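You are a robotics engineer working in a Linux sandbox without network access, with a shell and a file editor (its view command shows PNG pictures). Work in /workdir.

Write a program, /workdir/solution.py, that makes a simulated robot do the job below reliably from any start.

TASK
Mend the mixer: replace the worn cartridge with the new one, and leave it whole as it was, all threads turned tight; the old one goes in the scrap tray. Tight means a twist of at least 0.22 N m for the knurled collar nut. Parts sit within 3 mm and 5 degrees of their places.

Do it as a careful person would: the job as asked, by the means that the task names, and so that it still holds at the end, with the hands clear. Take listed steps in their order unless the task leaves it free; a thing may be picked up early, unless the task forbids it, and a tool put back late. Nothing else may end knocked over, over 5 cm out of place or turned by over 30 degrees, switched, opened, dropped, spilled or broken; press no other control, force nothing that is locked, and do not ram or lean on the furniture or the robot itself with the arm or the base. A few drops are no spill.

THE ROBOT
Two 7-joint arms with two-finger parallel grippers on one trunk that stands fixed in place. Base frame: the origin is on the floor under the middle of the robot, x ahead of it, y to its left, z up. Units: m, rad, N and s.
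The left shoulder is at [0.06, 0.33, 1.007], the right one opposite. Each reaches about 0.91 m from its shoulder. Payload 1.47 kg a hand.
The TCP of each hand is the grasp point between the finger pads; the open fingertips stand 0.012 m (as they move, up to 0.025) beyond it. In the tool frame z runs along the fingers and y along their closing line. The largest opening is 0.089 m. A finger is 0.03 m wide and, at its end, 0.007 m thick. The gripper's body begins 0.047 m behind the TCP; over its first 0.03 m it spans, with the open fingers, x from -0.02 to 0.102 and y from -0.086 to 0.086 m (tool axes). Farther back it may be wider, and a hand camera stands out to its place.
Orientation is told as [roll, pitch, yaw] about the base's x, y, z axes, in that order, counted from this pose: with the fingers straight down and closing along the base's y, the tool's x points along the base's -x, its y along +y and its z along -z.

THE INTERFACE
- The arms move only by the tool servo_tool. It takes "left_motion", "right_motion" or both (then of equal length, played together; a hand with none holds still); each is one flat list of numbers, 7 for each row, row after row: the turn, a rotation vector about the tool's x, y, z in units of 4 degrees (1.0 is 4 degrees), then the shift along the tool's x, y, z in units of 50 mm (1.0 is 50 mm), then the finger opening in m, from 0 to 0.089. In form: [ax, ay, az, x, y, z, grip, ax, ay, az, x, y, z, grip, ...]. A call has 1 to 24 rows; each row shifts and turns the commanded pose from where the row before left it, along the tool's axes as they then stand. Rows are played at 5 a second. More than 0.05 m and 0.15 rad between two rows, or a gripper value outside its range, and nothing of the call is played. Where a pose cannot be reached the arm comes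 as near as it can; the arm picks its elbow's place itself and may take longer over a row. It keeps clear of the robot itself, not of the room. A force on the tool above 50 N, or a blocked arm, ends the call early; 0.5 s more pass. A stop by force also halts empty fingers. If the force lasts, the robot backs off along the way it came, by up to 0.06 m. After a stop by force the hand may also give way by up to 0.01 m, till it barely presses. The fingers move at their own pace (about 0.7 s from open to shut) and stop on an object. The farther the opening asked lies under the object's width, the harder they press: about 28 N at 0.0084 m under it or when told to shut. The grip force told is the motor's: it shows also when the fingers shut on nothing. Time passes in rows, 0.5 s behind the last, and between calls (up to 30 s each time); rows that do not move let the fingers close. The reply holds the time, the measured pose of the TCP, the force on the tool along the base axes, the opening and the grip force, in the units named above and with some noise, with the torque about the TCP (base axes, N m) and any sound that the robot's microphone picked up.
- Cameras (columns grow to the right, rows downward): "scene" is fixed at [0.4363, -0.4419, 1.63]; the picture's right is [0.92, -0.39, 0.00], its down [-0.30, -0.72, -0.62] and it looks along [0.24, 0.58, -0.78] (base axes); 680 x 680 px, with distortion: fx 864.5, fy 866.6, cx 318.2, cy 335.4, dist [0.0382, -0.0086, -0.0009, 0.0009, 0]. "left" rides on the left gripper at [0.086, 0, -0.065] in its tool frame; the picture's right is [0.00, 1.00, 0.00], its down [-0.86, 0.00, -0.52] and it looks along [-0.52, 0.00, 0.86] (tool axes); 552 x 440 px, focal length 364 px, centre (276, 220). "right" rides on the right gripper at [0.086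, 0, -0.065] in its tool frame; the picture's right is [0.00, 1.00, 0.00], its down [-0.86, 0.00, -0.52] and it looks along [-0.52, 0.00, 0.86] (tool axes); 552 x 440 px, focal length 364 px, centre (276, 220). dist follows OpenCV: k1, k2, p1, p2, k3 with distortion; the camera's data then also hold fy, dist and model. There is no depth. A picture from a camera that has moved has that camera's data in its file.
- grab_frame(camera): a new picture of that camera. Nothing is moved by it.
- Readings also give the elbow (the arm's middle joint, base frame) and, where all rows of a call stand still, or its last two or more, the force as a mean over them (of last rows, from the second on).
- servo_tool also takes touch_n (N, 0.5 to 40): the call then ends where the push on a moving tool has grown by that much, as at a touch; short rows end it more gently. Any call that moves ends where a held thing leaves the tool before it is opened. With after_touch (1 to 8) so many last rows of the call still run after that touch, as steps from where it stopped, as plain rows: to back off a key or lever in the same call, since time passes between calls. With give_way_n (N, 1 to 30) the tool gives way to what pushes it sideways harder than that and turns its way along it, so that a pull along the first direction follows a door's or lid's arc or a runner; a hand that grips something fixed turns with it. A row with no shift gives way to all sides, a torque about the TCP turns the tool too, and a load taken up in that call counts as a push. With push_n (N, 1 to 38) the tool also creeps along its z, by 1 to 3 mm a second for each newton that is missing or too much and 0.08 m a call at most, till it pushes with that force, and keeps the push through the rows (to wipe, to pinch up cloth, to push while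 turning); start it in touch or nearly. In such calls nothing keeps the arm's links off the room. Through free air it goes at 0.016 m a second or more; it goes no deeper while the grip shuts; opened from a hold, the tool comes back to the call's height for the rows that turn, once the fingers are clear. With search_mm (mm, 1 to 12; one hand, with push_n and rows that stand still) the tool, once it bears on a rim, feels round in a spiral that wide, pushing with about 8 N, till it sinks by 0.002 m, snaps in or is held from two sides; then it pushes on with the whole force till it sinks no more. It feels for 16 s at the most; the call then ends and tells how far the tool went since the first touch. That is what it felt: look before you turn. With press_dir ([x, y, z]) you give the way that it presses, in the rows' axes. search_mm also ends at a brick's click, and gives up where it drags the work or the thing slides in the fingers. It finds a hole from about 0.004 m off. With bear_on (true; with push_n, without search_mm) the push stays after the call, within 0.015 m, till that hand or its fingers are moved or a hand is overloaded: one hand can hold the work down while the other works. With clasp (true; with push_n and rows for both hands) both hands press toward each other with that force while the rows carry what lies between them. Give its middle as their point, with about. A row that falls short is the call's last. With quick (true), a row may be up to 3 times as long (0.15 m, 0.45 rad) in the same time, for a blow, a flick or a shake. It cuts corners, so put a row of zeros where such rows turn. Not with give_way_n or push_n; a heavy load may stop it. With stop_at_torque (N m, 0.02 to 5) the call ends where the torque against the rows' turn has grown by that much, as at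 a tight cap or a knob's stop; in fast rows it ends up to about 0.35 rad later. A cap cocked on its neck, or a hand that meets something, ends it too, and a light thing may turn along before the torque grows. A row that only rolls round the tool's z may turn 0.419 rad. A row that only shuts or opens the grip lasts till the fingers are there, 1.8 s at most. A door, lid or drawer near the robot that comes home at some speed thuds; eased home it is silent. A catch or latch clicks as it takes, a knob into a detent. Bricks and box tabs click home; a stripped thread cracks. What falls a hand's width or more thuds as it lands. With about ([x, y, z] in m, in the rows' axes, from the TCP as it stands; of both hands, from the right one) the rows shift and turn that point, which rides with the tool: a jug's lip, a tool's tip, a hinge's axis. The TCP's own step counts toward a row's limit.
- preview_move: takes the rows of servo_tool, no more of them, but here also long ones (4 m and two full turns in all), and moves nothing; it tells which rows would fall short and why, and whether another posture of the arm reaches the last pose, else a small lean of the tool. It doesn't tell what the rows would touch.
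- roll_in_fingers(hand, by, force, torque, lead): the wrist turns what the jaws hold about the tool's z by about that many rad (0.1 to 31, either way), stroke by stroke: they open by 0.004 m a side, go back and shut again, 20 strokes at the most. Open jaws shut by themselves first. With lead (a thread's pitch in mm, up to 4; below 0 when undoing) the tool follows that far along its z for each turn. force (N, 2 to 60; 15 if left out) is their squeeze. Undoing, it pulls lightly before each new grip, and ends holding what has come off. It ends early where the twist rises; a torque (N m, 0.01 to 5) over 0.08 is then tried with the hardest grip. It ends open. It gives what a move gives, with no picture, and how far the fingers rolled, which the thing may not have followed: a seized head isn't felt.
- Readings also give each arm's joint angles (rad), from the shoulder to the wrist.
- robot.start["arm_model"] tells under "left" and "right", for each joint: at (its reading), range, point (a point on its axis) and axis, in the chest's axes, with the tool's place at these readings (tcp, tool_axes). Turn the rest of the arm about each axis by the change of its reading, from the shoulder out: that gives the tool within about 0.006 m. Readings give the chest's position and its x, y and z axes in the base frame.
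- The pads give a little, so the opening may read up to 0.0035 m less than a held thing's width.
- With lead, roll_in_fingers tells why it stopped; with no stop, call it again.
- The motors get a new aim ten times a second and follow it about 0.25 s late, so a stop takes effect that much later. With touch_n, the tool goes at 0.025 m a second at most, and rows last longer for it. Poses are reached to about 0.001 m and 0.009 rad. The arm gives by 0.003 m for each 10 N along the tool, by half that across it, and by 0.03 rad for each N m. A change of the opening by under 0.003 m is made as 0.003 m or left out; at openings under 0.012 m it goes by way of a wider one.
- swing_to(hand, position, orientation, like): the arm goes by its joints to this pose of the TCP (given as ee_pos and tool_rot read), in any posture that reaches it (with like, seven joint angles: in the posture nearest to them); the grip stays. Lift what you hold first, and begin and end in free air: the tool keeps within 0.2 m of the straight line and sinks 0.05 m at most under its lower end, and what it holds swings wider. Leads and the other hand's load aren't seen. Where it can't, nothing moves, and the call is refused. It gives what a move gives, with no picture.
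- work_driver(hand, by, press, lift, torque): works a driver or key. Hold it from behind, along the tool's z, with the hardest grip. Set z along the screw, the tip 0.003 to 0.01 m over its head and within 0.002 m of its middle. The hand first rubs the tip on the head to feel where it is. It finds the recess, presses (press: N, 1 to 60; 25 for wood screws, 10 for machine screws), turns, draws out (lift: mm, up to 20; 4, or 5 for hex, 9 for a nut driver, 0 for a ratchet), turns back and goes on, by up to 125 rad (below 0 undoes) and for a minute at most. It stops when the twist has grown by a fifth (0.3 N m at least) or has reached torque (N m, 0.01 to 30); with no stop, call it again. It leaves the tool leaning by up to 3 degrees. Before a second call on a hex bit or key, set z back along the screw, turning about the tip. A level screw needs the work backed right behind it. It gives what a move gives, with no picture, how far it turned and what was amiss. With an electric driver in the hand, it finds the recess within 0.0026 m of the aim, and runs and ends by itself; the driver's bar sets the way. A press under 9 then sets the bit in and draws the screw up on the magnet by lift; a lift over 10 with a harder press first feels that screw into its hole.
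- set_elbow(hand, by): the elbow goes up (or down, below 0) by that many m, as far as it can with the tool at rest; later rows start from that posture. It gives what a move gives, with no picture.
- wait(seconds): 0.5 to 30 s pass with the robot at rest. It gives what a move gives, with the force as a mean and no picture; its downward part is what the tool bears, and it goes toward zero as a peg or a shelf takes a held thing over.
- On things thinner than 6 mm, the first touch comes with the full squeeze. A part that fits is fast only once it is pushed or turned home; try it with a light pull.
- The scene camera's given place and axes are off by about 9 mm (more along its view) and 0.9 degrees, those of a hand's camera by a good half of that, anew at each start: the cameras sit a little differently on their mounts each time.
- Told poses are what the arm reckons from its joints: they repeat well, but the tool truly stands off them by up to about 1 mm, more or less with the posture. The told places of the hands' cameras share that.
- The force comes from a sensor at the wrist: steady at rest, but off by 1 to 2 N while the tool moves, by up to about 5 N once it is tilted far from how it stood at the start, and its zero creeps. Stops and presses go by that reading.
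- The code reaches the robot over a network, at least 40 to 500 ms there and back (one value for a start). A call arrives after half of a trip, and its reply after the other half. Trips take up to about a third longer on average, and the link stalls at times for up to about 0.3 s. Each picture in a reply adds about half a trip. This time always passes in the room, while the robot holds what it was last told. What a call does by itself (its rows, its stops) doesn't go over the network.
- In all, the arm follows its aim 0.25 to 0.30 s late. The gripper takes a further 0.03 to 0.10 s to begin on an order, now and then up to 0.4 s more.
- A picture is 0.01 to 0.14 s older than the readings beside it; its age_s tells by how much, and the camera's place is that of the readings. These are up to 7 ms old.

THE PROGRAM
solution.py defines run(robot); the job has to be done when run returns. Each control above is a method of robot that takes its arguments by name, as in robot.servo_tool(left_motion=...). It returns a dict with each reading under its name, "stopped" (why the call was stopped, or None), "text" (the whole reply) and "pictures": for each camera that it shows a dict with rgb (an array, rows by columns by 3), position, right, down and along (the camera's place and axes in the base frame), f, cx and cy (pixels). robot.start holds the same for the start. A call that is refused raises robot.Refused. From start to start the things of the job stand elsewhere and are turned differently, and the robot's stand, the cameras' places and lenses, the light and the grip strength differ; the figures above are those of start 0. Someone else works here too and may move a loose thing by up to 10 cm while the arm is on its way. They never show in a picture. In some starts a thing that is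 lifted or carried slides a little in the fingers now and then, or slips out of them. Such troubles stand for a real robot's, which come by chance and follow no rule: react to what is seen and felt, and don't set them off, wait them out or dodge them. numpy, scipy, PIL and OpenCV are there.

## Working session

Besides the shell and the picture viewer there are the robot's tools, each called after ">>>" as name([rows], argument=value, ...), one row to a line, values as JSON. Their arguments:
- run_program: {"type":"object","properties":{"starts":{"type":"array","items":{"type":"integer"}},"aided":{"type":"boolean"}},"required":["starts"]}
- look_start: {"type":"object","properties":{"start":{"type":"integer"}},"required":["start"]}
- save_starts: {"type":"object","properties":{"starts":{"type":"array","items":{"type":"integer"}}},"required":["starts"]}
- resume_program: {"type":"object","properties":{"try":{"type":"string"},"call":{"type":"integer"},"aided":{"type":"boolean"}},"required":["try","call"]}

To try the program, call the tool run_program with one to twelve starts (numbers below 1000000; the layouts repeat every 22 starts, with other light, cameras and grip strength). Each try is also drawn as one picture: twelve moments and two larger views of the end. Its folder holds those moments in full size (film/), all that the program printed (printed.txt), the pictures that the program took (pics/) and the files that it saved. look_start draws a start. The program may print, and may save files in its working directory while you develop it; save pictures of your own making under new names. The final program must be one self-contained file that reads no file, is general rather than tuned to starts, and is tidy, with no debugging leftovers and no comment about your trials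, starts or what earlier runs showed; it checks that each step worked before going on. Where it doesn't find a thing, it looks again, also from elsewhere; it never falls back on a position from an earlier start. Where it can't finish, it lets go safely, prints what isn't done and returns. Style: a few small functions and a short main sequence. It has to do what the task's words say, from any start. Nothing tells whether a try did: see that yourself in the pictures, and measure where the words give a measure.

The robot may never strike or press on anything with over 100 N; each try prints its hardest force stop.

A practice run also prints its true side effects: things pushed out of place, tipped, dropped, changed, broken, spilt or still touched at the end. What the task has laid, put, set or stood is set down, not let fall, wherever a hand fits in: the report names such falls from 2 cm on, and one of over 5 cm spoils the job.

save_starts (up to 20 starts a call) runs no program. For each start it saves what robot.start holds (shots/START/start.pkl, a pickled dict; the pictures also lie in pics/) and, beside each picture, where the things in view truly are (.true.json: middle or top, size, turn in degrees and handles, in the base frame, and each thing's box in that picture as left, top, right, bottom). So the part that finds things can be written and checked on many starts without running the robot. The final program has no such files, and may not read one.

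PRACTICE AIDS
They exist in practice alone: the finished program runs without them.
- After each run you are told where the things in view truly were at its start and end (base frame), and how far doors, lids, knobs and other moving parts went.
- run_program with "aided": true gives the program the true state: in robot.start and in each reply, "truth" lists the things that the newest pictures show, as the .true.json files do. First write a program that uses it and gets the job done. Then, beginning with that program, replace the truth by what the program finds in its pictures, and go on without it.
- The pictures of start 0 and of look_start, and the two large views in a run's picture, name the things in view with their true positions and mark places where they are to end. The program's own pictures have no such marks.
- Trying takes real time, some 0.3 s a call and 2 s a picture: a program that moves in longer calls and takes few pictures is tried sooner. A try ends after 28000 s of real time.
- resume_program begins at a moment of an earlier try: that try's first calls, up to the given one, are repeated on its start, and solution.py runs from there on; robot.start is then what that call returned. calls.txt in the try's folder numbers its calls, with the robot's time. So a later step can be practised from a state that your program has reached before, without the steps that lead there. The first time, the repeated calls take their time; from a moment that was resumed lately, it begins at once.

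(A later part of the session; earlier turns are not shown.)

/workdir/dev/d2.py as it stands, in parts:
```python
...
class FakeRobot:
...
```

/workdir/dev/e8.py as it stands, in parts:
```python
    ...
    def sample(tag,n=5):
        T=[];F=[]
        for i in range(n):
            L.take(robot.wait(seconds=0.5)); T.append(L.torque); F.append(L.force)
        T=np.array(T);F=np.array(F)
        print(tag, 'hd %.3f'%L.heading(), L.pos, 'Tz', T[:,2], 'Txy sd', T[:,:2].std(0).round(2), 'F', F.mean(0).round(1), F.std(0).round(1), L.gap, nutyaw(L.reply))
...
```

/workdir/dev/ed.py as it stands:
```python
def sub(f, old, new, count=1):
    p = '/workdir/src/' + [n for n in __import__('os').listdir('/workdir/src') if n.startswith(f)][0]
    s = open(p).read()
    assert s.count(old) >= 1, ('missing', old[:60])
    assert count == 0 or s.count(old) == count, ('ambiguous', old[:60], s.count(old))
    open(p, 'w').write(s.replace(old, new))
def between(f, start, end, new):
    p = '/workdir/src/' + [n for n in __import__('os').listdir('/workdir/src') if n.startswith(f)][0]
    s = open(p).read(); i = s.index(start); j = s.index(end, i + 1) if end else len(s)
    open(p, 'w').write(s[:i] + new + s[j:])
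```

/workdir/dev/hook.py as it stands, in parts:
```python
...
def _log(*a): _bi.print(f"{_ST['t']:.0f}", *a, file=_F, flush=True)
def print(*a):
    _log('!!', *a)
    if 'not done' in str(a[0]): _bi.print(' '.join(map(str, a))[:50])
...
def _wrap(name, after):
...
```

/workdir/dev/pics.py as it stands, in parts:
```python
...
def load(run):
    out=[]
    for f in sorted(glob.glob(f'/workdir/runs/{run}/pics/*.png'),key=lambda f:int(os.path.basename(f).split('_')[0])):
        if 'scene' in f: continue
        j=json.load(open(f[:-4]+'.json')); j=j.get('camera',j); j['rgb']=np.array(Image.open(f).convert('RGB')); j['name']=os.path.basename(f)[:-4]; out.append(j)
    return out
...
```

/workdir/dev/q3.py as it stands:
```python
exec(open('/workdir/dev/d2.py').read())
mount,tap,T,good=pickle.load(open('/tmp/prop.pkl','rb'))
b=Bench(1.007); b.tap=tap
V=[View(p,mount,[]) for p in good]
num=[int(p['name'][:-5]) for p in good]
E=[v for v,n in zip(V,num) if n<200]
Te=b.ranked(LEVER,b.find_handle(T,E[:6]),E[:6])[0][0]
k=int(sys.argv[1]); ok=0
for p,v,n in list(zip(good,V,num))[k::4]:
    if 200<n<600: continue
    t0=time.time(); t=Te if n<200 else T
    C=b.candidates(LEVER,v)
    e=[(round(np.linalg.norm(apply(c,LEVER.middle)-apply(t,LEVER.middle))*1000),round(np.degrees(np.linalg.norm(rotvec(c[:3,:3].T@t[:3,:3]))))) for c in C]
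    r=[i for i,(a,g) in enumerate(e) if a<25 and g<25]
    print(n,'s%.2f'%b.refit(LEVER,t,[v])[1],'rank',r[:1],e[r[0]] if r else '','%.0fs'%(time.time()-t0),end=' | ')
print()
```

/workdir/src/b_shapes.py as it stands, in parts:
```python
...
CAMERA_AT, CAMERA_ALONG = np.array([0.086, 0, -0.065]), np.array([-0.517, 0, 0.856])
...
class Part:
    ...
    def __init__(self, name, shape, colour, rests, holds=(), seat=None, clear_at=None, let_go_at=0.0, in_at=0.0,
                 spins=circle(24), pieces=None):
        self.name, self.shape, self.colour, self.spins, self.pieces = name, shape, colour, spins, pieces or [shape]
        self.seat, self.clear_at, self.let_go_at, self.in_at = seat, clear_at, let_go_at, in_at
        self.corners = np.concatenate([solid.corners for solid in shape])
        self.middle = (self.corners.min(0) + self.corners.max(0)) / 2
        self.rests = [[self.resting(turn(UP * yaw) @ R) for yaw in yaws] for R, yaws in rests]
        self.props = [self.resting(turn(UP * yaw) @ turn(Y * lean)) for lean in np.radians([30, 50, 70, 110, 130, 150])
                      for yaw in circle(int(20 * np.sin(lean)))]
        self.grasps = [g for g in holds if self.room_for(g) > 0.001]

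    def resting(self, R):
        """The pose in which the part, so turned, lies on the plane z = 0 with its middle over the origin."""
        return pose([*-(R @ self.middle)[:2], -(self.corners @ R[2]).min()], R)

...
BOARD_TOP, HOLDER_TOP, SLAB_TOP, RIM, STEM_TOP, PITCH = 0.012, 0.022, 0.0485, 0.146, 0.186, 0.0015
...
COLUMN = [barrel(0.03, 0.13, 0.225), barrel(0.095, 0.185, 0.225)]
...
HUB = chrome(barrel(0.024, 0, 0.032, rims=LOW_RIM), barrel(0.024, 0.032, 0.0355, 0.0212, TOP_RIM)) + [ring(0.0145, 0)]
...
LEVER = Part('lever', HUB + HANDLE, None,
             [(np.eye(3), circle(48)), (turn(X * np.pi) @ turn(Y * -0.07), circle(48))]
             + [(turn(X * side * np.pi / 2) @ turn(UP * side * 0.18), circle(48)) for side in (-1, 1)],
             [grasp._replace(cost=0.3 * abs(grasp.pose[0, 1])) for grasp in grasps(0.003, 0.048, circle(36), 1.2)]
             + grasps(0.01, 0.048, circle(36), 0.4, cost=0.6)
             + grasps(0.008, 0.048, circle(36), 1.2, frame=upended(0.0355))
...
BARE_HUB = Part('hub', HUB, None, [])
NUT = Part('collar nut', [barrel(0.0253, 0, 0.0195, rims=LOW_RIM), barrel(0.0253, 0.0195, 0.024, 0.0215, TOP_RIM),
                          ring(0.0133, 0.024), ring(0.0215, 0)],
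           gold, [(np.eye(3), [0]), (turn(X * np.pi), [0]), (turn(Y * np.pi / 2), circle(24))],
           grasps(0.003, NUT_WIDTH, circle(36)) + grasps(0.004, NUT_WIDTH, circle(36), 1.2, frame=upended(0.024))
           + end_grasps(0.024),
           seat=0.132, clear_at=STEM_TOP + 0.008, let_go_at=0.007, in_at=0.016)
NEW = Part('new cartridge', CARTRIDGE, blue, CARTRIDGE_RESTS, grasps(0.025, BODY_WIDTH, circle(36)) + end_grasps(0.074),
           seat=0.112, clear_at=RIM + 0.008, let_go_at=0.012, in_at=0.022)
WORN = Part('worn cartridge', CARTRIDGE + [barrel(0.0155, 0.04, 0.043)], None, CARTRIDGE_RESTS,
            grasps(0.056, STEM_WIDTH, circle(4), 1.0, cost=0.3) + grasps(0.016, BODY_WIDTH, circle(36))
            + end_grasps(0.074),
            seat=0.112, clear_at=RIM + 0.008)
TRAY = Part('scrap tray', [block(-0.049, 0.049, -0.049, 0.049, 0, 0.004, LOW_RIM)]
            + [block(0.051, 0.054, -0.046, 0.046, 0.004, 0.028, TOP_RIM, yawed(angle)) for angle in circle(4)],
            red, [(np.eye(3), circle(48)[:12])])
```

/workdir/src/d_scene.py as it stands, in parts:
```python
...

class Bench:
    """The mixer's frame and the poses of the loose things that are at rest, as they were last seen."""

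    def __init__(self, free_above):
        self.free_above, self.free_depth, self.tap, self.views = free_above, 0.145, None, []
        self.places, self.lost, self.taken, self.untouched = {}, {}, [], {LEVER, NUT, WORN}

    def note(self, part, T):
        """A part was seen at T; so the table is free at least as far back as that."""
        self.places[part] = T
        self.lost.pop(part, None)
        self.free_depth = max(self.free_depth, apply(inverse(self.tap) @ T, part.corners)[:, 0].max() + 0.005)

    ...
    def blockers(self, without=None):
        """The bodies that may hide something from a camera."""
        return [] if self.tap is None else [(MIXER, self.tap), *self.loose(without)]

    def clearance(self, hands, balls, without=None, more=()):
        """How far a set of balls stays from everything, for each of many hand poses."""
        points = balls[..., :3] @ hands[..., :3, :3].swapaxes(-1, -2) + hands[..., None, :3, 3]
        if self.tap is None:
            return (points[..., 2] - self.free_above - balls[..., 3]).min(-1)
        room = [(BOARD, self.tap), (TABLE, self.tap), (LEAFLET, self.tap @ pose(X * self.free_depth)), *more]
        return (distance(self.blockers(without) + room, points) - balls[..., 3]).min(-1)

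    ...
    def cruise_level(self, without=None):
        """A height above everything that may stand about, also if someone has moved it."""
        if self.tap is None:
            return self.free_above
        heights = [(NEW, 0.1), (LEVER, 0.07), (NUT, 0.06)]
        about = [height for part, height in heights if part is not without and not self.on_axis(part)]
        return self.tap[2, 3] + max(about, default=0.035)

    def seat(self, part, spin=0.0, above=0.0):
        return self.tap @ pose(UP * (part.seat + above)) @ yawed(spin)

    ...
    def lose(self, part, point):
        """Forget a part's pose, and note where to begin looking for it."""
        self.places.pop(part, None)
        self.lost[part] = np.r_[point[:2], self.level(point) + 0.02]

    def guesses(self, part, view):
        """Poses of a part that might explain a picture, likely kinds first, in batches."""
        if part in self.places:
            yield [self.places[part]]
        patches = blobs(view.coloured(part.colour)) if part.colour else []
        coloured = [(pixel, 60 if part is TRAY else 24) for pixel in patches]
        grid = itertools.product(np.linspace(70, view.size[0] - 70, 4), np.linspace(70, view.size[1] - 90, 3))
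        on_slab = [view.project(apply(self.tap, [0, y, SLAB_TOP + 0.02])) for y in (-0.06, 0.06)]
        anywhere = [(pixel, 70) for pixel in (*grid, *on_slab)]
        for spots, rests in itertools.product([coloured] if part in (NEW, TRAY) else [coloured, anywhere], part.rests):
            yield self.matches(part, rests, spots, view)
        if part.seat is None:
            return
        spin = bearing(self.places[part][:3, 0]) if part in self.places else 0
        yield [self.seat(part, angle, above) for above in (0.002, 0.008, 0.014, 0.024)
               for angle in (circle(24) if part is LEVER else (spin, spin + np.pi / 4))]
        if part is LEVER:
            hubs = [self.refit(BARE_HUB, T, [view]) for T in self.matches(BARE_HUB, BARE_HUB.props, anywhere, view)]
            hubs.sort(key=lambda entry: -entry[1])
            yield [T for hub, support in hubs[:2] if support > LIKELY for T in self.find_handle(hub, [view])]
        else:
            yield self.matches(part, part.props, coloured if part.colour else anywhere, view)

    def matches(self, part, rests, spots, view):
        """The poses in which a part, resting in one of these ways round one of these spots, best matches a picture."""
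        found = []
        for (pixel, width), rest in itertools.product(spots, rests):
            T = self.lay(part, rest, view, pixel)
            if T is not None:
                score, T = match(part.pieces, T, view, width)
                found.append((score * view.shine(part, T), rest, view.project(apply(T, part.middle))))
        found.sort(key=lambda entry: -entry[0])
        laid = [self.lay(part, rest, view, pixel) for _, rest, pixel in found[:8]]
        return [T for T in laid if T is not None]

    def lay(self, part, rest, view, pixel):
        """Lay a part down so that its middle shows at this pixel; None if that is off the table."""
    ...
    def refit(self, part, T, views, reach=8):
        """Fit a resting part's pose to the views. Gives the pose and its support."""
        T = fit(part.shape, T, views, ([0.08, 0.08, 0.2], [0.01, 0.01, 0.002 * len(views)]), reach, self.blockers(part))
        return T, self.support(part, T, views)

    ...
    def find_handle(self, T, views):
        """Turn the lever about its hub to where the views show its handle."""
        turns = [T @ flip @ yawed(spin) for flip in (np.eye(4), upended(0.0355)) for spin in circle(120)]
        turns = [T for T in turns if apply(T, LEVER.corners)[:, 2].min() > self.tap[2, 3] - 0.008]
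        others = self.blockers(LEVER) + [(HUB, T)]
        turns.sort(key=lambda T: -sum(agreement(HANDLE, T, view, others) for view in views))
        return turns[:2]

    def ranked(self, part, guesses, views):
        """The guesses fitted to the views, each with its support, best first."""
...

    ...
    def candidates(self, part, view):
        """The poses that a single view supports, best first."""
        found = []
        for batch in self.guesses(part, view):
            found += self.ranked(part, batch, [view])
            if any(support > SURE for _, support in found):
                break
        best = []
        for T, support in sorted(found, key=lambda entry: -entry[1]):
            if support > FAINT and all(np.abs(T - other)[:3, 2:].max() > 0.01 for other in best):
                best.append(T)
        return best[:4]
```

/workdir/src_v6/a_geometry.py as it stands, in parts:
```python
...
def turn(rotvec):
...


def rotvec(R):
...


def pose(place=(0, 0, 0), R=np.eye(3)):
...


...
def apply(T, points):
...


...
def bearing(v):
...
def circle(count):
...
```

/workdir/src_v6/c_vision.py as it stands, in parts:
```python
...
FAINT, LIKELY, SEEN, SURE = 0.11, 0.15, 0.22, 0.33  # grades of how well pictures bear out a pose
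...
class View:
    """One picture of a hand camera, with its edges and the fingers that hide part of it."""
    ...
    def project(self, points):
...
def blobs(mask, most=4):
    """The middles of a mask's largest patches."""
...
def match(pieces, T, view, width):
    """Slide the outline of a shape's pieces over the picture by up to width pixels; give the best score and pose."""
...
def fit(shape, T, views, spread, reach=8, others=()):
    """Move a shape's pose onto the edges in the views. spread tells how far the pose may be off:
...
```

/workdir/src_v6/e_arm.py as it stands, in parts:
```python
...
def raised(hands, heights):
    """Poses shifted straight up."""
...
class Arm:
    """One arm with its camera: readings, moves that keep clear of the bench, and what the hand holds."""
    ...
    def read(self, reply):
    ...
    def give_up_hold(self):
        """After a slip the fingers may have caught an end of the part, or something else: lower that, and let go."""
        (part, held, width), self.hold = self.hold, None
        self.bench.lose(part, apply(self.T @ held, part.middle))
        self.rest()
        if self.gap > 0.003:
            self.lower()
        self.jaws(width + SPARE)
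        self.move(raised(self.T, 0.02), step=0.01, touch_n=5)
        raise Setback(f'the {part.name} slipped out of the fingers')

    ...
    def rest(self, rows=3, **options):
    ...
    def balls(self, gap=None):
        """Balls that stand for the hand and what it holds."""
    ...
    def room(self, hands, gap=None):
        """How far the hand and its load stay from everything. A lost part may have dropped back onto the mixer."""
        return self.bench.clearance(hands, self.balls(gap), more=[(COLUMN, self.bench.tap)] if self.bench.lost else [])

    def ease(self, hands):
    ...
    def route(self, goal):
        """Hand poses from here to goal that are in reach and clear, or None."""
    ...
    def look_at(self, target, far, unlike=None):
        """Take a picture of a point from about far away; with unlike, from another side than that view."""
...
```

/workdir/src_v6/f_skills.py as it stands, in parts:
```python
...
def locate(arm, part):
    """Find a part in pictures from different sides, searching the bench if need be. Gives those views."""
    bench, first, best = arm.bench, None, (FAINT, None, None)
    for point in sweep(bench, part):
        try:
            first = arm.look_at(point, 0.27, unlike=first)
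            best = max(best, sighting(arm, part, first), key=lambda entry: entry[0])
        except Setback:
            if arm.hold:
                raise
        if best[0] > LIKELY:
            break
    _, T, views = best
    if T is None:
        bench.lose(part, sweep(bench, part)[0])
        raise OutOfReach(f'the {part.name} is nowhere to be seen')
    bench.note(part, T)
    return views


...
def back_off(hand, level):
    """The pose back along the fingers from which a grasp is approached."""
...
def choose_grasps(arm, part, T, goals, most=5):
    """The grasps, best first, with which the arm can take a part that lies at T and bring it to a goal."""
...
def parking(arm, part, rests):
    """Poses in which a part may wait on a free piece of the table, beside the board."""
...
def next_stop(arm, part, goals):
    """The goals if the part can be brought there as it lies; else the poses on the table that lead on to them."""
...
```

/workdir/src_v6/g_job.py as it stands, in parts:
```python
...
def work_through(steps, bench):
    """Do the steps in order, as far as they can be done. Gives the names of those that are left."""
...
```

```bash
cd /workdir; export OMP_NUM_THREADS=1 OPENBLAS_NUM_THREADS=1; cat > /tmp/t3.py <<'E'
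exec(open('/workdir/dev/ed.py').read())
sub('b', '''for lean in np.radians([30, 50, 70, 110, 130, 150])
                      for yaw in circle(int(20 * np.sin(lean)))]''', '''for lean in np.radians(range(20, 170, 14))
                      for yaw in circle(int(25 * np.sin(lean)))]''')
sub('d', '''            hubs = [self.refit(BARE_HUB, T, [view]) for T in self.matches(BARE_HUB, BARE_HUB.props, anywhere, view)]
            hubs.sort(key=lambda entry: -entry[1])
            yield [T for hub, support in hubs[:2] if support > LIKELY for T in self.find_handle(hub, [view])]
        else:
            yield self.matches(part, part.props, coloured if part.colour else anywhere, view)

    def matches(self, part, rests, spots, view):''', '''            hubs = self.ranked(BARE_HUB, self.matches(BARE_HUB, BARE_HUB.props, anywhere, view, 48), [view])
            yield [T for hub in distinct(hubs, SEEN)[:3] for T in self.find_handle(hub, [view])]
        else:
            yield self.matches(part, part.props, coloured if part.colour else anywhere, view, 16)

    def matches(self, part, rests, spots, view, most=8):''')
sub('d', 'in found[:8]]', 'in found[:most]]')
between('d', '        best = []\n', None, '        return distinct(found, FAINT)[:4]\n')
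sub('d', 'class Bench:', '''def distinct(fits, least):
    """Of poses with their supports, those with more than the least support, best first and without repeats."""
    poses = []
    for T, support in sorted(fits, key=lambda entry: -entry[1]):
        if support > least and all(np.abs(T - other)[:3, 2:].max() > 0.01 for other in poses):
            poses.append(T)
    return poses


class Bench:''')
E
python3 /tmp/t3.py; python3 dev/q3.py 0 & python3 dev/q3.py 1; wait
```

```text
78 s0.21 rank []  10s | 101 s0.44 rank [0] (4, 1) 11s | 127 s0.27 rank [0] (4, 8) 12s | 655 s0.48 rank [0] (3, 3) 11s | 670 s0.43 rank [0] (6, 3) 11s | 684 s0.46 rank []  11s | 859 s0.30 rank []  12s | 872 s0.30 rank []  10s | 886 s0.38 rank [0] (2, 3) 11s | 1065 s0.23 rank []  11s | 1080 s0.40 rank [0] (3, 7) 11s | 1171 s0.43 rank []  12s | 1184 s0.46 rank []  12s | 1197 s0.01 rank []  12s | 
74 s0.52 rank [0] (2, 1) 12s | 96 s0.44 rank [0] (4, 8) 11s | 112 s0.51 rank []  10s | 652 s0.45 rank [0] (2, 4) 11s | 667 s0.29 rank [1] (3, 4) 12s | 679 s0.39 rank [0] (1, 2) 11s | 703 s0.37 rank []  11s | 868 s0.29 rank []  12s | 883 s0.47 rank [0] (1, 2) 11s | 1062 s0.42 rank [0] (2, 2) 12s | 1077 s0.41 rank [0] (1, 3) 11s | 1168 s0.23 rank []  13s | 1180 s0.41 rank [0] (3, 2) 13s | 1194 s0.25 rank []  5s | 1207 s0.47 rank [0] (2, 3) 11s | 
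```

```bash
cd /workdir; export OMP_NUM_THREADS=1 OPENBLAS_NUM_THREADS=1; cat > dev/q5.py <<'E'
exec(open('/workdir/dev/d2.py').read())
mount,tap,T,good=pickle.load(open('/tmp/prop.pkl','rb'))
b=Bench(1.007); b.tap=tap; H=BARE_HUB
for p in good:
    n=int(p['name'][:-5])
    if str(n) not in sys.argv[1:]: continue
    view=View(p,mount,[])
    grid = itertools.product(np.linspace(70, view.size[0] - 70, 4), np.linspace(70, view.size[1] - 90, 3))
    on_slab = [view.project(apply(b.tap, [0, y, SLAB_TOP + 0.02])) for y in (-0.06, 0.06)]
    spots = [(pixel, 70) for pixel in (*grid, *on_slab)]
    M=b.matches(H,H.props,spots,view,48); R=b.ranked(H,M,[view])
    e=lambda G:(int(np.linalg.norm(apply(G,H.middle)-apply(T,H.middle))*1000),int(np.degrees(np.arccos(np.clip(G[:3,2]@T[:3,2],-1,1)))))
    print(n,'near',sum(e(G)[0]<15 for G in M),[(round(s,2).item(),*e(G)) for G,s in R[:4]],end=' ')
    for G in distinct(R,SEEN)[:1]:
        print('handle',[(round(float(s),2),int(np.degrees(np.linalg.norm(rotvec(F[:3,:3].T@T[:3,:3]))))) for F,s in b.ranked(LEVER,b.find_handle(G,[view]),[view])[:2]],end='')
    print()
E
python3 dev/q5.py 112 684 859 872 1171 & python3 dev/q5.py 703 868 1184 1168 1065; wait
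```

```text
112 near 6 [(0.43, 573, 108), (0.37, 590, 132), (0.36, 62, 83), (0.3, 590, 119)] handle [(0.19, 158), (0.19, 158)]
684 near 1 [(0.43, 227, 133), (0.34, 97, 59), (0.28, 125, 44), (0.25, 93, 59)] handle [(0.08, 121), (0.08, 124)]
859 near 4 [(0.52, 253, 108), (0.45, 253, 36), (0.38, 373, 106), (0.36, 158, 54)] handle [(0.04, 81), (0.03, 91)]
872 near 0 [(0.36, 394, 43), (0.25, 379, 139), (0.23, 394, 136), (0.22, 394, 134)] handle [(0.04, 138), (0.01, 141)]
1171 near 3 [(0.31, 216, 85), (0.29, 89, 82), (0.28, 194, 111), (0.25, 7, 104)] handle [(0.2, 160), (0.13, 157)]
703 near 3 [(0.35, 580, 49), (0.34, 571, 122), (0.33, 1, 0), (0.32, 584, 130)] handle [(0.15, 138), (0.15, 138)]
868 near 9 [(0.46, 146, 168), (0.43, 253, 109), (0.39, 178, 162), (0.37, 1, 0)] handle [(0.2, 173), (0.19, 173)]
1065 near 3 [(0.36, 239, 45), (0.35, 326, 112), (0.28, 264, 48), (0.22, 3, 15)] handle [(0.15, 133), (0.13, 131)]
1168 near 11 [(0.48, 75, 41), (0.47, 82, 33), (0.34, 4, 101), (0.33, 38, 35)] handle [(0.24, 46), (0.19, 44)]
1184 near 3 [(0.32, 277, 35), (0.32, 153, 139), (0.31, 81, 151), (0.29, 15, 153)] handle [(0.02, 41), (0.01, 41)]
```

```bash
cd /workdir; export OMP_NUM_THREADS=1 OPENBLAS_NUM_THREADS=1; cat > /tmp/t4.py <<'E'
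exec(open('/workdir/dev/ed.py').read())
between('d', "    def guesses(self", "    def matches(self", '''    def guesses(self, part, view):
        """Poses of a part that might explain a picture, likely kinds first, in batches."""
        if part in self.places:
            yield [self.places[part]]
        patches = blobs(view.coloured(part.colour)) if part.colour else []
        coloured = [(pixel, 60 if part is TRAY else 24) for pixel in patches]
        grid = itertools.product(np.linspace(70, view.size[0] - 70, 4), np.linspace(70, view.size[1] - 90, 3))
        on_slab = [view.project(apply(self.tap, [0, y, SLAB_TOP + 0.02])) for y in (-0.06, 0.06)]
        anywhere = [(pixel, 70) for pixel in (*grid, *on_slab)]
        for spots, rests in itertools.product([coloured] if part in (NEW, TRAY) else [coloured, anywhere], part.rests):
            yield self.matches(part, rests, spots, view)
        if part.seat is not None:
            spin = bearing(self.places[part][:3, 0]) if part in self.places else 0
            yield [self.seat(part, angle, above) for above in (0.002, 0.008, 0.014, 0.024)
                   for angle in (circle(24) if part is LEVER else (spin, spin + np.pi / 4))]
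            yield self.propped(part, coloured, view)

    def propped(self, part, coloured, view):
        """Poses in which a part that has fallen might lean against something, such as the mixer's slab."""
        points = apply(self.tap, [[x, y, 0.035] for x in (-0.07, 0, 0.07) for y in (-0.1, 0, 0.1) if x or y])
        spots = coloured if part.colour else [(pixel, 70) for pixel in view.project(points)]
        if part is not LEVER:
            return self.matches(part, part.props, spots, view, 16)
        hubs = self.ranked(BARE_HUB, self.matches(BARE_HUB, BARE_HUB.props, spots, view, 48), [view])
        return [T for hub in distinct(hubs, SEEN, 0.1)[:5] for T in self.find_handle(hub, [view])]

''')
sub('d', '''def distinct(fits, least):
    """Of poses with their supports, those with more than the least support, best first and without repeats."""''', '''def distinct(fits, least, apart=0.01):
    """Of poses with their supports, those with more than the least support, best first and without repeats.
    A repeat lies within 10 mm of a better pose, its axis turned by less than apart."""''')
sub('d', "all(np.abs(T - other)[:3, 2:].max() > 0.01 for other in poses)", "all((np.abs(T - other)[:3, 2:] > [apart, 0.01]).any() for other in poses)")
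E
python3 /tmp/t4.py; python3 dev/q3.py 0 & python3 dev/q3.py 1; wait
```

```text
78 s0.21 rank [3] (11, 19) 10s | 101 s0.44 rank [0] (4, 1) 10s | 127 s0.27 rank []  11s | 655 s0.48 rank [0] (1, 1) 11s | 670 s0.43 rank [0] (3, 2) 10s | 684 s0.46 rank [0] (6, 3) 11s | 859 s0.30 rank [0] (3, 2) 12s | 872 s0.30 rank []  9s | 886 s0.38 rank []  11s | 1065 s0.23 rank []  11s | 1080 s0.40 rank []  11s | 1171 s0.43 rank []  11s | 1184 s0.46 rank [0] (3, 2) 11s | 1197 s0.01 rank []  13s | 
74 s0.52 rank [0] (2, 1) 11s | 96 s0.44 rank [0] (1, 3) 10s | 112 s0.51 rank []  9s | 652 s0.45 rank []  11s | 667 s0.29 rank [1] (3, 4) 12s | 679 s0.39 rank [0] (3, 3) 11s | 703 s0.37 rank []  11s | 868 s0.29 rank [0] (3, 2) 12s | 883 s0.47 rank [0] (2, 2) 10s | 1062 s0.42 rank [0] (2, 2) 12s | 1077 s0.41 rank [0] (1, 3) 10s | 1168 s0.23 rank []  12s | 1180 s0.41 rank [0] (9, 7) 11s | 1194 s0.25 rank []  5s | 1207 s0.47 rank []  11s | 
```

```bash
cd /workdir; export OMP_NUM_THREADS=1 OPENBLAS_NUM_THREADS=1; cat > dev/q6.py <<'E'
exec(open('/workdir/dev/d2.py').read())
mount,tap,T,good=pickle.load(open('/tmp/prop.pkl','rb'))
b=Bench(1.007); b.tap=tap; H=BARE_HUB
for p in good:
    n=int(p['name'][:-5])
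    if str(n) not in sys.argv[1:]: continue
    view=View(p,mount,[])
    points = apply(tap, [[x, y, 0.035] for x in (-0.07, 0, 0.07) for y in (-0.1, 0, 0.1) if x or y])
    spots=[(pixel, 70) for pixel in view.project(points)]
    c=view.project(apply(T,H.middle)); G=b.lay(H,H.resting(T[:3,:3]),view,spots[1][0])
    M=b.matches(H,H.props,spots,view,48); R=b.ranked(H,M,[view])
    e=lambda G:(int(np.linalg.norm(apply(G,H.middle)-apply(T,H.middle))*1000),int(np.degrees(np.arccos(np.clip(G[:3,2]@T[:3,2],-1,1)))))
    print(n,'off',(c-spots[1][0]).astype(int),'dz',int((apply(G,H.middle)-apply(T,H.middle))[2]*1000),'true %.2f'%match(H.pieces,T,view,4)[0],'near',sum(e(G)[0]<15 for G in M),[(round(s,2).item(),*e(G)) for G,s in R[:3]])
E
python3 dev/q6.py 886 1080 652 1207 127 112 & python3 dev/q6.py 703 872 1171 1168 1065; wait
```

```text
703 off [ 44 -20] dz 0 true 0.53 near 7 [(0.35, 7, 107), (0.33, 1, 0), (0.22, 77, 83)]
872 off [-33 -19] dz 0 true 0.61 near 13 [(0.45, 1, 23), (0.44, 1, 23), (0.41, 140, 77)]
1065 off [-35 -26] dz 0 true 0.52 near 7 [(0.45, 83, 132), (0.42, 69, 42), (0.39, 17, 20)]
1168 off [ 6 31] dz 0 true 0.51 near 8 [(0.46, 100, 33), (0.45, 140, 81), (0.42, 115, 69)]
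1171 off [ 33 -38] dz 0 true 0.64 near 6 [(0.44, 4, 18), (0.29, 79, 55), (0.27, 103, 78)]
112 off [ 31 -30] dz 0 true 0.65 near 5 [(0.3, 68, 104), (0.28, 101, 84), (0.26, 70, 94)]
127 off [27 22] dz 47 true 0.46 near 3 [(0.51, 4, 15), (0.47, 138, 28), (0.42, 115, 19)]
652 off [ 31 -26] dz 0 true 0.62 near 5 [(0.44, 231, 95), (0.35, 75, 88), (0.31, 69, 73)]
886 off [ 33 -29] dz 0 true 0.63 near 1 [(0.36, 87, 72), (0.35, 77, 105), (0.3, 95, 100)]
1080 off [ 33 -29] dz 0 true 0.59 near 3 [(0.35, 86, 72), (0.3, 134, 98), (0.3, 81, 82)]
1207 off [ 33 -36] dz 0 true 0.62 near 4 [(0.37, 78, 90), (0.35, 80, 82), (0.32, 81, 113)]
```

```bash
cd /workdir; export OMP_NUM_THREADS=1 OPENBLAS_NUM_THREADS=1; cat > dev/q7.py <<'E'
exec(open('/workdir/dev/d2.py').read())
mount,tap,T,good=pickle.load(open('/tmp/prop.pkl','rb'))
b=Bench(1.007); b.tap=tap; H=BARE_HUB
res=[]
for p in good[int(sys.argv[1])::4]:
    n=int(p['name'][:-5])
    if 200<n<600: continue
    view=View(p,mount,[])
    points = apply(tap, [[x, y, 0.035] for x in (-0.07, 0, 0.07) for y in (-0.1, 0, 0.1) if x or y])
    spots=[(pixel, 70) for pixel in view.project(points)]
    e=lambda G:np.linalg.norm(apply(G,H.middle)-apply(T,H.middle))<0.012 and G[:3,2]@T[:3,2]>np.cos(0.17)
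    def rank(M,wide):
        if wide: M=[fit(HUB,G,[view],(0.25,[0.01,0.01,0.002]),10,b.blockers()) for G in M]
        D=distinct(b.ranked(H,M,[view]),SEEN,0.1)
        return ([i for i,G in enumerate(D) if e(G)]+[9])[0]
    t0=time.time(); M=b.matches(H,H.props,spots,view,48); t1=time.time()-t0
    S=[]
    for G in M:
        u=view.project(apply(G,H.middle))
        if all(np.linalg.norm(u-s)>16 for s in S): S.append(u)
    M2=b.matches(H,H.props,[(s,16) for s in S[:8]],view,24)
    res.append([rank(M,0),rank(M,1),rank(M2,0),rank(M2,1)])
res=np.array(res); print(res.T.clip(0,9).tolist(),(res<5).sum(0),(res<2).sum(0),round(t1,1))
E
python3 dev/q7.py 0 & python3 dev/q7.py 1; wait
```

```text
[[0, 0, 9, 0, 1, 0, 4, 9, 9, 9, 9, 9, 9, 9], [1, 0, 9, 0, 1, 0, 3, 9, 9, 5, 9, 9, 9, 9], [0, 0, 9, 0, 1, 9, 2, 0, 9, 9, 0, 0, 0, 9], [0, 0, 9, 0, 1, 9, 1, 0, 9, 9, 0, 0, 0, 9]] [6 6 9 9] [5 5 8 9] 1.5
[[0, 0, 9, 9, 2, 0, 1, 3, 1, 1, 1, 9, 0, 0, 9], [0, 0, 0, 9, 2, 0, 0, 6, 1, 0, 1, 9, 0, 0, 9], [1, 0, 1, 0, 2, 0, 0, 1, 1, 1, 1, 0, 0, 0, 1], [0, 0, 0, 1, 1, 0, 0, 2, 1, 1, 1, 0, 0, 1, 0]] [11 11 15 15] [ 9 10 14 14] 1.4
```

```bash
cd /workdir; export OMP_NUM_THREADS=1 OPENBLAS_NUM_THREADS=1; cat > /tmp/t5.py <<'E'
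exec(open('/workdir/dev/ed.py').read())
sub('d', '''            yield self.propped(part, coloured, view)
''', '''        if part.seat is not None and part in self.lost:
            yield self.propped(part, coloured, view)
''')
between('d', "    def propped(self", "    def matches(self", '''    def propped(self, part, coloured, view):
        """Poses in which a part that has fallen might lean against something, such as the mixer's slab."""
        body, pixels = BARE_HUB if part is LEVER else part, []
        round_slab = apply(self.tap, [[x, y, 0.035] for x in (-0.07, 0, 0.07) for y in (-0.1, 0, 0.1) if x or y])
        spots = coloured if part.colour else [(pixel, 70) for pixel in view.project(round_slab)]
        for T in self.matches(body, body.props, spots, view, 48):
            pixel = view.project(apply(T, body.middle))
            if all(np.linalg.norm(pixel - other) > 16 for other in pixels):
                pixels.append(pixel)
        guesses = self.matches(body, body.props, [(pixel, 16) for pixel in pixels[:8]], view, 24)
        if part is not LEVER:
            return guesses
        hubs = distinct(self.ranked(body, guesses, [view]), SEEN, 0.1)
        return [T for hub in hubs[:3] for T in self.find_handle(hub, [view])]

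''')
sub('d', '''        self.places, self.lost, self.taken, self.untouched = {}, {}, [], {LEVER, NUT, WORN}
''', '''        self.places, self.taken, self.untouched = {}, [], {LEVER, NUT, WORN}
        self.lost = {}  # for each part that has ever been lost, where to begin looking for it
        self.dropped = set()  # the parts that have slipped and have not been looked for since
''')
sub('d', "        self.lost.pop(part, None)\n", "")
sub('e', '''        self.bench.lose(part, apply(self.T @ held, part.middle))
''', '''        self.bench.lose(part, apply(self.T @ held, part.middle))
        self.bench.dropped.add(part)
''')
sub('e', '''        """How far the hand and its load stay from everything. A lost part may have dropped back onto the mixer."""
        return self.bench.clearance(hands, self.balls(gap), more=[(COLUMN, self.bench.tap)] if self.bench.lost else [])
''', '''        """How far the hand and its load stay from everything. A dropped part may have landed on top of the mixer."""
        more = [(COLUMN, self.bench.tap)] if self.bench.dropped else []
        return self.bench.clearance(hands, self.balls(gap), more=more)
''')
sub('f', '''    _, T, views = best
''', '''    bench.dropped.discard(part)
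    _, T, views = best
''')
E
python3 /tmp/t5.py; sed -i 's/^V=\[View/b.lost[LEVER]=0\nV=[View/' dev/q3.py; cat > dev/q8.py <<'E'
exec(open('/workdir/dev/d2.py').read())
mount,tap,T,good=pickle.load(open('/tmp/prop.pkl','rb'))
b=Bench(1.007); b.tap=tap; b.places={NUT:b.seat(NUT),NEW:b.seat(NEW),LEVER:T}
for side in ('left','right'):
    a=Arm(FakeRobot(),side,b); a.T=a.home; a.roll=0; t0=time.time()
    goals=parking(a, LEVER, [[LEVER.resting(turn(X * lean))] for lean in (-0.5, 0.5)])
    try:
        st=next_stop(a,LEVER,goals); g=choose_grasps(a,LEVER,T,st)
        print(side,'direct' if st is goals else 'via',len(g),[(int(np.degrees(np.arccos(-(T@k.pose)[2,2]))),k.width,a.route(back_off(T@k.pose,b.cruise_level())) is not None) for k in g],round(time.time()-t0))
    except Setback as e: print(side,e,round(time.time()-t0))
E
python3 dev/q3.py 0 & python3 dev/q3.py 1; wait; python3 dev/q8.py
```

```text
78 s0.21 rank [2] (11, 19) 11s | 101 s0.44 rank [0] (4, 1) 11s | 127 s0.27 rank [1] (4, 5) 12s | 655 s0.48 rank [0] (1, 2) 11s | 670 s0.43 rank [0] (6, 3) 10s | 684 s0.46 rank []  11s | 859 s0.30 rank [0] (5, 2) 12s | 872 s0.30 rank [0] (4, 3) 10s | 886 s0.38 rank []  10s | 1065 s0.23 rank []  11s | 1080 s0.40 rank [0] (3, 4) 11s | 1171 s0.43 rank [0] (2, 3) 11s | 1184 s0.46 rank [0] (4, 2) 11s | 1197 s0.01 rank []  11s | 
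74 s0.52 rank [0] (2, 1) 12s | 96 s0.44 rank [0] (1, 3) 11s | 112 s0.51 rank [0] (1, 2) 11s | 652 s0.45 rank [0] (3, 7) 11s | 667 s0.29 rank [1] (3, 4) 12s | 679 s0.39 rank [0] (3, 3) 10s | 703 s0.37 rank [0] (1, 1) 11s | 868 s0.29 rank [0] (3, 2) 12s | 883 s0.47 rank [0] (2, 2) 10s | 1062 s0.42 rank [0] (2, 2) 12s | 1077 s0.41 rank [0] (1, 3) 10s | 1168 s0.23 rank [0] (3, 2) 12s | 1180 s0.41 rank [0] (4, 6) 12s | 1194 s0.25 rank []  5s | 1207 s0.47 rank [0] (2, 3) 11s | 
left via 5 [(14, 0.048, True), (4, 0.048, True), (4, 0.048, True), (14, 0.048, True), (16, 0.048, True)] 11
right via 5 [(14, 0.048, True), (14, 0.048, True), (4, 0.048, True), (4, 0.048, True), (25, 0.048, True)] 13
```

```bash
cd /workdir; dev/build; cat dev/drop2.py; cat dev/drop.py
```

```text
1889 solution.py

import random as _rd
_DROPPED = {}
_lift = lift
def lift(arm, rise):
    name = arm.hold.part.name
    if name not in _DROPPED and rise > 0.021:
        _DROPPED[name] = 1
        rng = _rd.Random(hash((round(float(arm.bench.tap[0, 3]), 6), len(_DROPPED))))
        h = rng.uniform(0.3, 1.0) * rise
        _lift(arm, h); arm.jaws(arm.hold.width + 0.01); _log('DROP', name, round(h, 3)); arm.rest(3); arm.jaws(0)
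    return _lift(arm, rise)
_insert_move = hover
def hover(arm, goals, above):
    r = _insert_move(arm, goals, above)
    name = arm.hold.part.name + ' in'
    if name not in _DROPPED and _tb.extract_stack()[-2].name == 'insert' and arm.hold.part is not NEW:
        _DROPPED[name] = 1
        arm.jaws(arm.hold.width + 0.01); _log('DROP', name); arm.rest(3); arm.jaws(0)
    return r

import random as _rd, os as _os
_DROPPED = {}
_WHICH = ('lever',)
_order = Arm.order
def _order2(self, control, **a):
    key = self.side + '_motion'
    fr = [f.name for f in _tb.extract_stack()]
    if control == 'servo_tool' and self.hold and 'hover' in fr and 'travel' in fr:
        tag = (self.hold.part.name, 'insert' in fr)
        rows = np.array(a[key]).reshape(-1, 7)
        if tag not in _DROPPED and (_WHICH is None or tag[0] in _WHICH) and len(rows) > 3:
            _DROPPED[tag] = 1
            rng = _rd.Random(hash((round(float(self.bench.tap[0, 3]), 6), len(_DROPPED))))
            k = rng.randrange(0, min(len(rows), 22))
            rows = rows[:k + 3]; rows[k:, 6] = min(self.hold.width + 0.01, 0.089)
            _order(self, control, **{key: rows.ravel().tolist()})
            _log('DROP', tag, f'row {k}', self.T[:3, 3].round(2))
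            self.rest(3)
            return _order(self, control, **{key: [0] * 7})
    return _order(self, control, **a)
Arm.order = _order2
_wrap('next_stop', lambda r, a, p, g: 'direct' if r is g else f'stop {len(r)}')
```

>>> run_program(starts=[250066], aided=true)

```text
start 250066: the program ran to its end; ended at 715 s after 459 calls; force stops 0; side effects: none; picture: runs/055_start250066/film.png
truly, at the start (base frame, m): new cartridge middle [0.643, 0.214, 0.789], turned 135.0 degrees; knurled collar nut middle [0.68, 0.07, 0.884], turned -90.0 degrees; tap lever middle [0.644, 0.07, 0.921], turned -90.0 degrees; scrap tray inside top [0.755, -0.162, 0.756], turned -90.0 degrees; mixer tap middle [0.68, 0.026, 0.819], turned -90.0 degrees
truly, at the end (base frame, m): knurled collar nut middle [0.68, 0.071, 0.885], turned 174.0 degrees; tap lever middle [0.644, 0.07, 0.921], turned -90.0 degrees; worn cartridge middle [0.758, -0.162, 0.793], turned -90.0 degrees; scrap tray inside top [0.755, -0.162, 0.756], turned -90.0 degrees
```

```bash
cd /workdir; sed -n '62,76p' runs/054_start250066/calls.txt | tr '\n' ';'; cat > dev/res250066.py <<'E'

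def _run(robot):
    import json, glob, os
    from PIL import Image
    mount, tap, _, _ = _pk.load(open('/tmp/prop.pkl', 'rb')) if os.path.exists('/tmp/prop.pkl') else (np.array([-0.0092, 0.0038, -0.0051, 0.0018, -0.003, 0.0078]), pose([0.6802, 0.0716, 0.7389]), 0, 0)
    robot.start.setdefault('arm_model', {s: {'point': [[0.06, 0.33 * k, 0.0]]} for s, k in (('left', 1), ('right', -1))})
    bench = Bench(free_above=1.007)
    left, right = Arm(robot, 'left', bench), Arm(robot, 'right', bench)
    left.partner, right.partner = right, left
    left.mount, bench.tap = mount, raised(tap, 0.74 - tap[2, 3])
    left.mount[4:] -= (0.74 - tap[2, 3]) * CAMERA_ALONG[::2]
    left.grip, left.heard = left.gap, 'pop'
    bench.places = {NUT: bench.seat(NUT), WORN: bench.seat(WORN), NEW: pose([0.643, 0.214, 0.752])}
    bench.untouched.discard(LEVER)
    bench.lose(LEVER, np.array([0.644, 0.07, 0.95])); bench.dropped.add(LEVER)
    def views():
        bench.views = [left.look_at(apply(bench.tap, [0, -0.05, 0.05]), 0.3)]
        for far in (0.25, 0.35): bench.views.append(left.look_at(apply(bench.tap, [0, -0.05, 0.05]), far, unlike=bench.views[-1]))
    print(work_through([('a', take_off, left, LEVER), ('v', views), ('b', take_off, left, NUT), ('c', clear_away, left), ('d', calibrate_right, right), ('e', scrap_worn, right),
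        ('f', clear_away, right), ('g', check_bore, left), ('h', fit_new, left), ('i', fit_nut, left), ('j', fit_lever, left), ('k', clear_away, left)], bench))
_wrap('next_stop', lambda r, a, p, g: 'direct' if r is g else f'stop {len(r)}')
E
dev/build dev/res250066.py
```

```text
62 118.4 s grab_frame;63 134.8 s servo_tool;64 137.7 s servo_tool;65 138.5 s servo_tool;66 138.6 s grab_frame;67 155.7 s servo_tool;68 157.6 s servo_tool;69 158.4 s servo_tool;70 158.4 s grab_frame;71 170.8 s servo_tool;72 171.6 s servo_tool;73 171.6 s grab_frame;74 186.6 s servo_tool;75 187.4 s servo_tool;76 187.5 s grab_frame;1910 solution.py
```

>>> resume_program(try="runs/054_start250066", call=69, aided=true)

```text
start 250066: the program ran to its end; ended at 1232 s after 642 calls; force stops 0; side effects: none; picture: runs/056_start250066/film.png
truly, at the start (base frame, m): new cartridge middle [0.643, 0.214, 0.789], turned 135.0 degrees; knurled collar nut middle [0.68, 0.07, 0.884], turned -90.0 degrees; tap lever middle [0.644, 0.07, 0.921], turned -90.0 degrees; scrap tray inside top [0.755, -0.162, 0.756], turned -90.0 degrees; mixer tap middle [0.68, 0.026, 0.819], turned -90.0 degrees
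truly, at the end (base frame, m): knurled collar nut middle [0.68, 0.07, 0.885], turned 111.0 degrees; tap lever middle [0.644, 0.071, 0.921], turned -92.0 degrees; worn cartridge middle [0.758, -0.163, 0.793], turned -90.0 degrees; scrap tray inside top [0.755, -0.162, 0.756], turned -90.0 degrees
```

```bash
cd /workdir; grep -v "grip_nut\|twist_home\|is_seated" runs/056_start250066/log.txt | grep -i "lever\|!!\|next_stop\|END" | cut -c1-150 | head -32
```

```text
218 locate[3] lever true [0.609, 0.101, 0.788] y-63 t132 err [-1.2  1.3  0.9] y-222 t130 sup [0.51, 0.55] cpu38.6
463 next_stop[23] direct 
538 next_stop[28] direct 
562 !! the new cartridge slipped out of the fingers
570 next_stop[32] direct 
664 next_stop[39] direct 
678 !! the fingers closed to 0 mm instead of 51 mm
685 next_stop[42] direct 
894 locate[48] lever true [0.607, 0.103, 0.787] y-60 t132 err [-0.6  2.5  1.5] y-218 t131 sup [0.55, 0.31] cpu16.0
894 next_stop[48] stop 47 cpu10.9
941 inspect[50] lever true [0.607, 0.104, 0.808] y-61 t131 err [-0.2  1.9  0.4] y-219 t132 in hand [-33.3  17.9  -1.5] sup 0.36 
950 !! the lever slipped out of the fingers
963 locate[52] lever true [0.604, 0.36, 0.761] y-9 t159 err [-0.8  1.   1.7] y-187 t160 sup [0.69, 0.49] cpu4.7
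963 next_stop[52] stop 36 cpu7.3
989 inspect[54] lever true [0.603, 0.362, 0.78] y-7 t159 err [-2.6  0.7  0.3] y-185 t160 in hand [ -2.1 -34.9  26.3] sup 0.30 
996 inspect[55] lever true [0.62, 0.43, 0.803] y3 t89 err [-0.8  1.6 -1.3] y90 t90 in hand [ -1.8 -34.6  25.3] sup 0.59 
1003 inspect[56] lever true [0.62, 0.429, 0.758] y0 t90 err [-0.6  1.6 -0.9] y90 t90 in hand [ -1.4 -34.3  24.7] sup 0.55 
1026 locate[58] lever true [0.62, 0.428, 0.758] y-1 t90 err [1.5 2.4 1.4] y89 t88 sup [0.26, 0.27] cpu24.1
1026 next_stop[58] direct 
1061 inspect[60] lever true [0.622, 0.429, 0.778] y-1 t90 err [-0.8 -0.1 -0.8] y87 t85 in hand [ 25.1 -34.4  13.5] sup 0.52 
1066 inspect[61] lever true [0.621, 0.431, 0.814] y93 t33 err [-0.7  0.9  0.5] y-269 t33 in hand [ 24.1 -34.8  12.2] sup 0.71 
1071 inspect[62] lever true [0.621, 0.43, 0.8] y91 t29 err [-0.8  2.5 -0. ] y-268 t29 in hand [ 23.1 -34.9  11.8] sup 0.73 
1076 inspect[63] lever true [0.62, 0.428, 0.771] y90 t29 err [-1.1  2.2  0.3] y-270 t29 in hand [ 22.9 -35.   11.8] sup 0.74 
1088 locate[65] lever true [0.619, 0.42, 0.762] y57 t0 err [-0.3  1.   0.7] y58 t1 sup [0.57, 0.53] cpu5.3
1088 next_stop[65] direct 
1112 inspect[67] lever true [0.62, 0.42, 0.781] y57 t0 err [-1.7  1.9 -0.5] y58 t1 in hand [33.2 11.4  1.8] sup 0.40 
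1119 !! the lever slipped out of the fingers
1143 locate[69] lever true [0.594, 0.303, 0.756] y-2 t31 err [-0.   1.9  0.8] y7 t30 sup [0.35, 0.45] cpu29.9
1143 next_stop[69] direct 
1175 inspect[71] lever true [0.593, 0.303, 0.776] y-1 t31 err [1.1 1.4 0.5] y9 t30 in hand [-34.1  12.1  -0.1] sup 0.48 
1182 inspect[72] lever true [0.646, 0.072, 0.969] y-91 t1 err [ 0.1 -0.2 -0.2] y-89 t0 in hand [-35.   12.2  -0.1] sup 0.37 
1190 inspect[73] lever true [0.644, 0.071, 0.922] y-92 t0 err [ 0.1 -0.3 -0.3] y-90 t0 in hand [-35.2  12.1  -0.1] sup 0.36 
```

```bash
cd /workdir; cat > dev/drop3.py <<'E'

import random as _rd
_DROPPED = {}; _PLAN = {}
_order = Arm.order
def _order2(self, control, **a):
    key = self.side + '_motion'
    fr = [f.name for f in _tb.extract_stack()]
    if control == 'servo_tool' and self.hold and 'hover' in fr and 'travel' in fr:
        if not _PLAN:
            rng = _rd.Random(int(self.bench.tap[0, 3] * 1e8))
            for tag in rng.sample(_KINDS, _COUNT): _PLAN[tag] = rng.uniform(0.03, 0.12)
        tag = (self.hold.part.name, 'insert' in fr)
        rows = np.array(a[key]).reshape(-1, 7)
        if tag in _PLAN and tag not in _DROPPED:
            T = self.T; d = []
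            for r in rows:
                T = T @ pose(r[3:6] * 0.05, turn(r[:3] * np.radians(4)))
                d.append(np.linalg.norm((apply(T @ self.hold.pose, self.hold.part.middle) - self.bench.tap[:3, 3])[:2]) - _PLAN[tag])
            ks = [k for k in range(len(d)) if (d[k] < 0 if tag[1] else d[k] > 0.02)]
            if ks:
                _DROPPED[tag] = 1; k = max(ks[0] - 1, 0)
                rows = rows[:k + 3]; rows[k:, 6] = min(self.hold.width + 0.01, 0.089)
                _order(self, control, **{key: rows.ravel().tolist()})
                _log('DROP', tag, self.T[:3, 3].round(2))
                self.rest(3)
                return _order(self, control, **{key: [0] * 7})
    return _order(self, control, **a)
Arm.order = _order2
_KINDS = [('lever', False), ('lever', True), ('collar nut', False), ('collar nut', True), ('worn cartridge', False), ('new cartridge', True)]
_COUNT = 3
_wrap('next_stop', lambda r, a, p, g: 'direct' if r is g else f'stop {len(r)}')
_attempt = attempt
def attempt(step, *a, tries=10): return _attempt(step, *a, tries=min(tries, 6))
E
dev/build dev/drop3.py
```

```text
1922 solution.py
```

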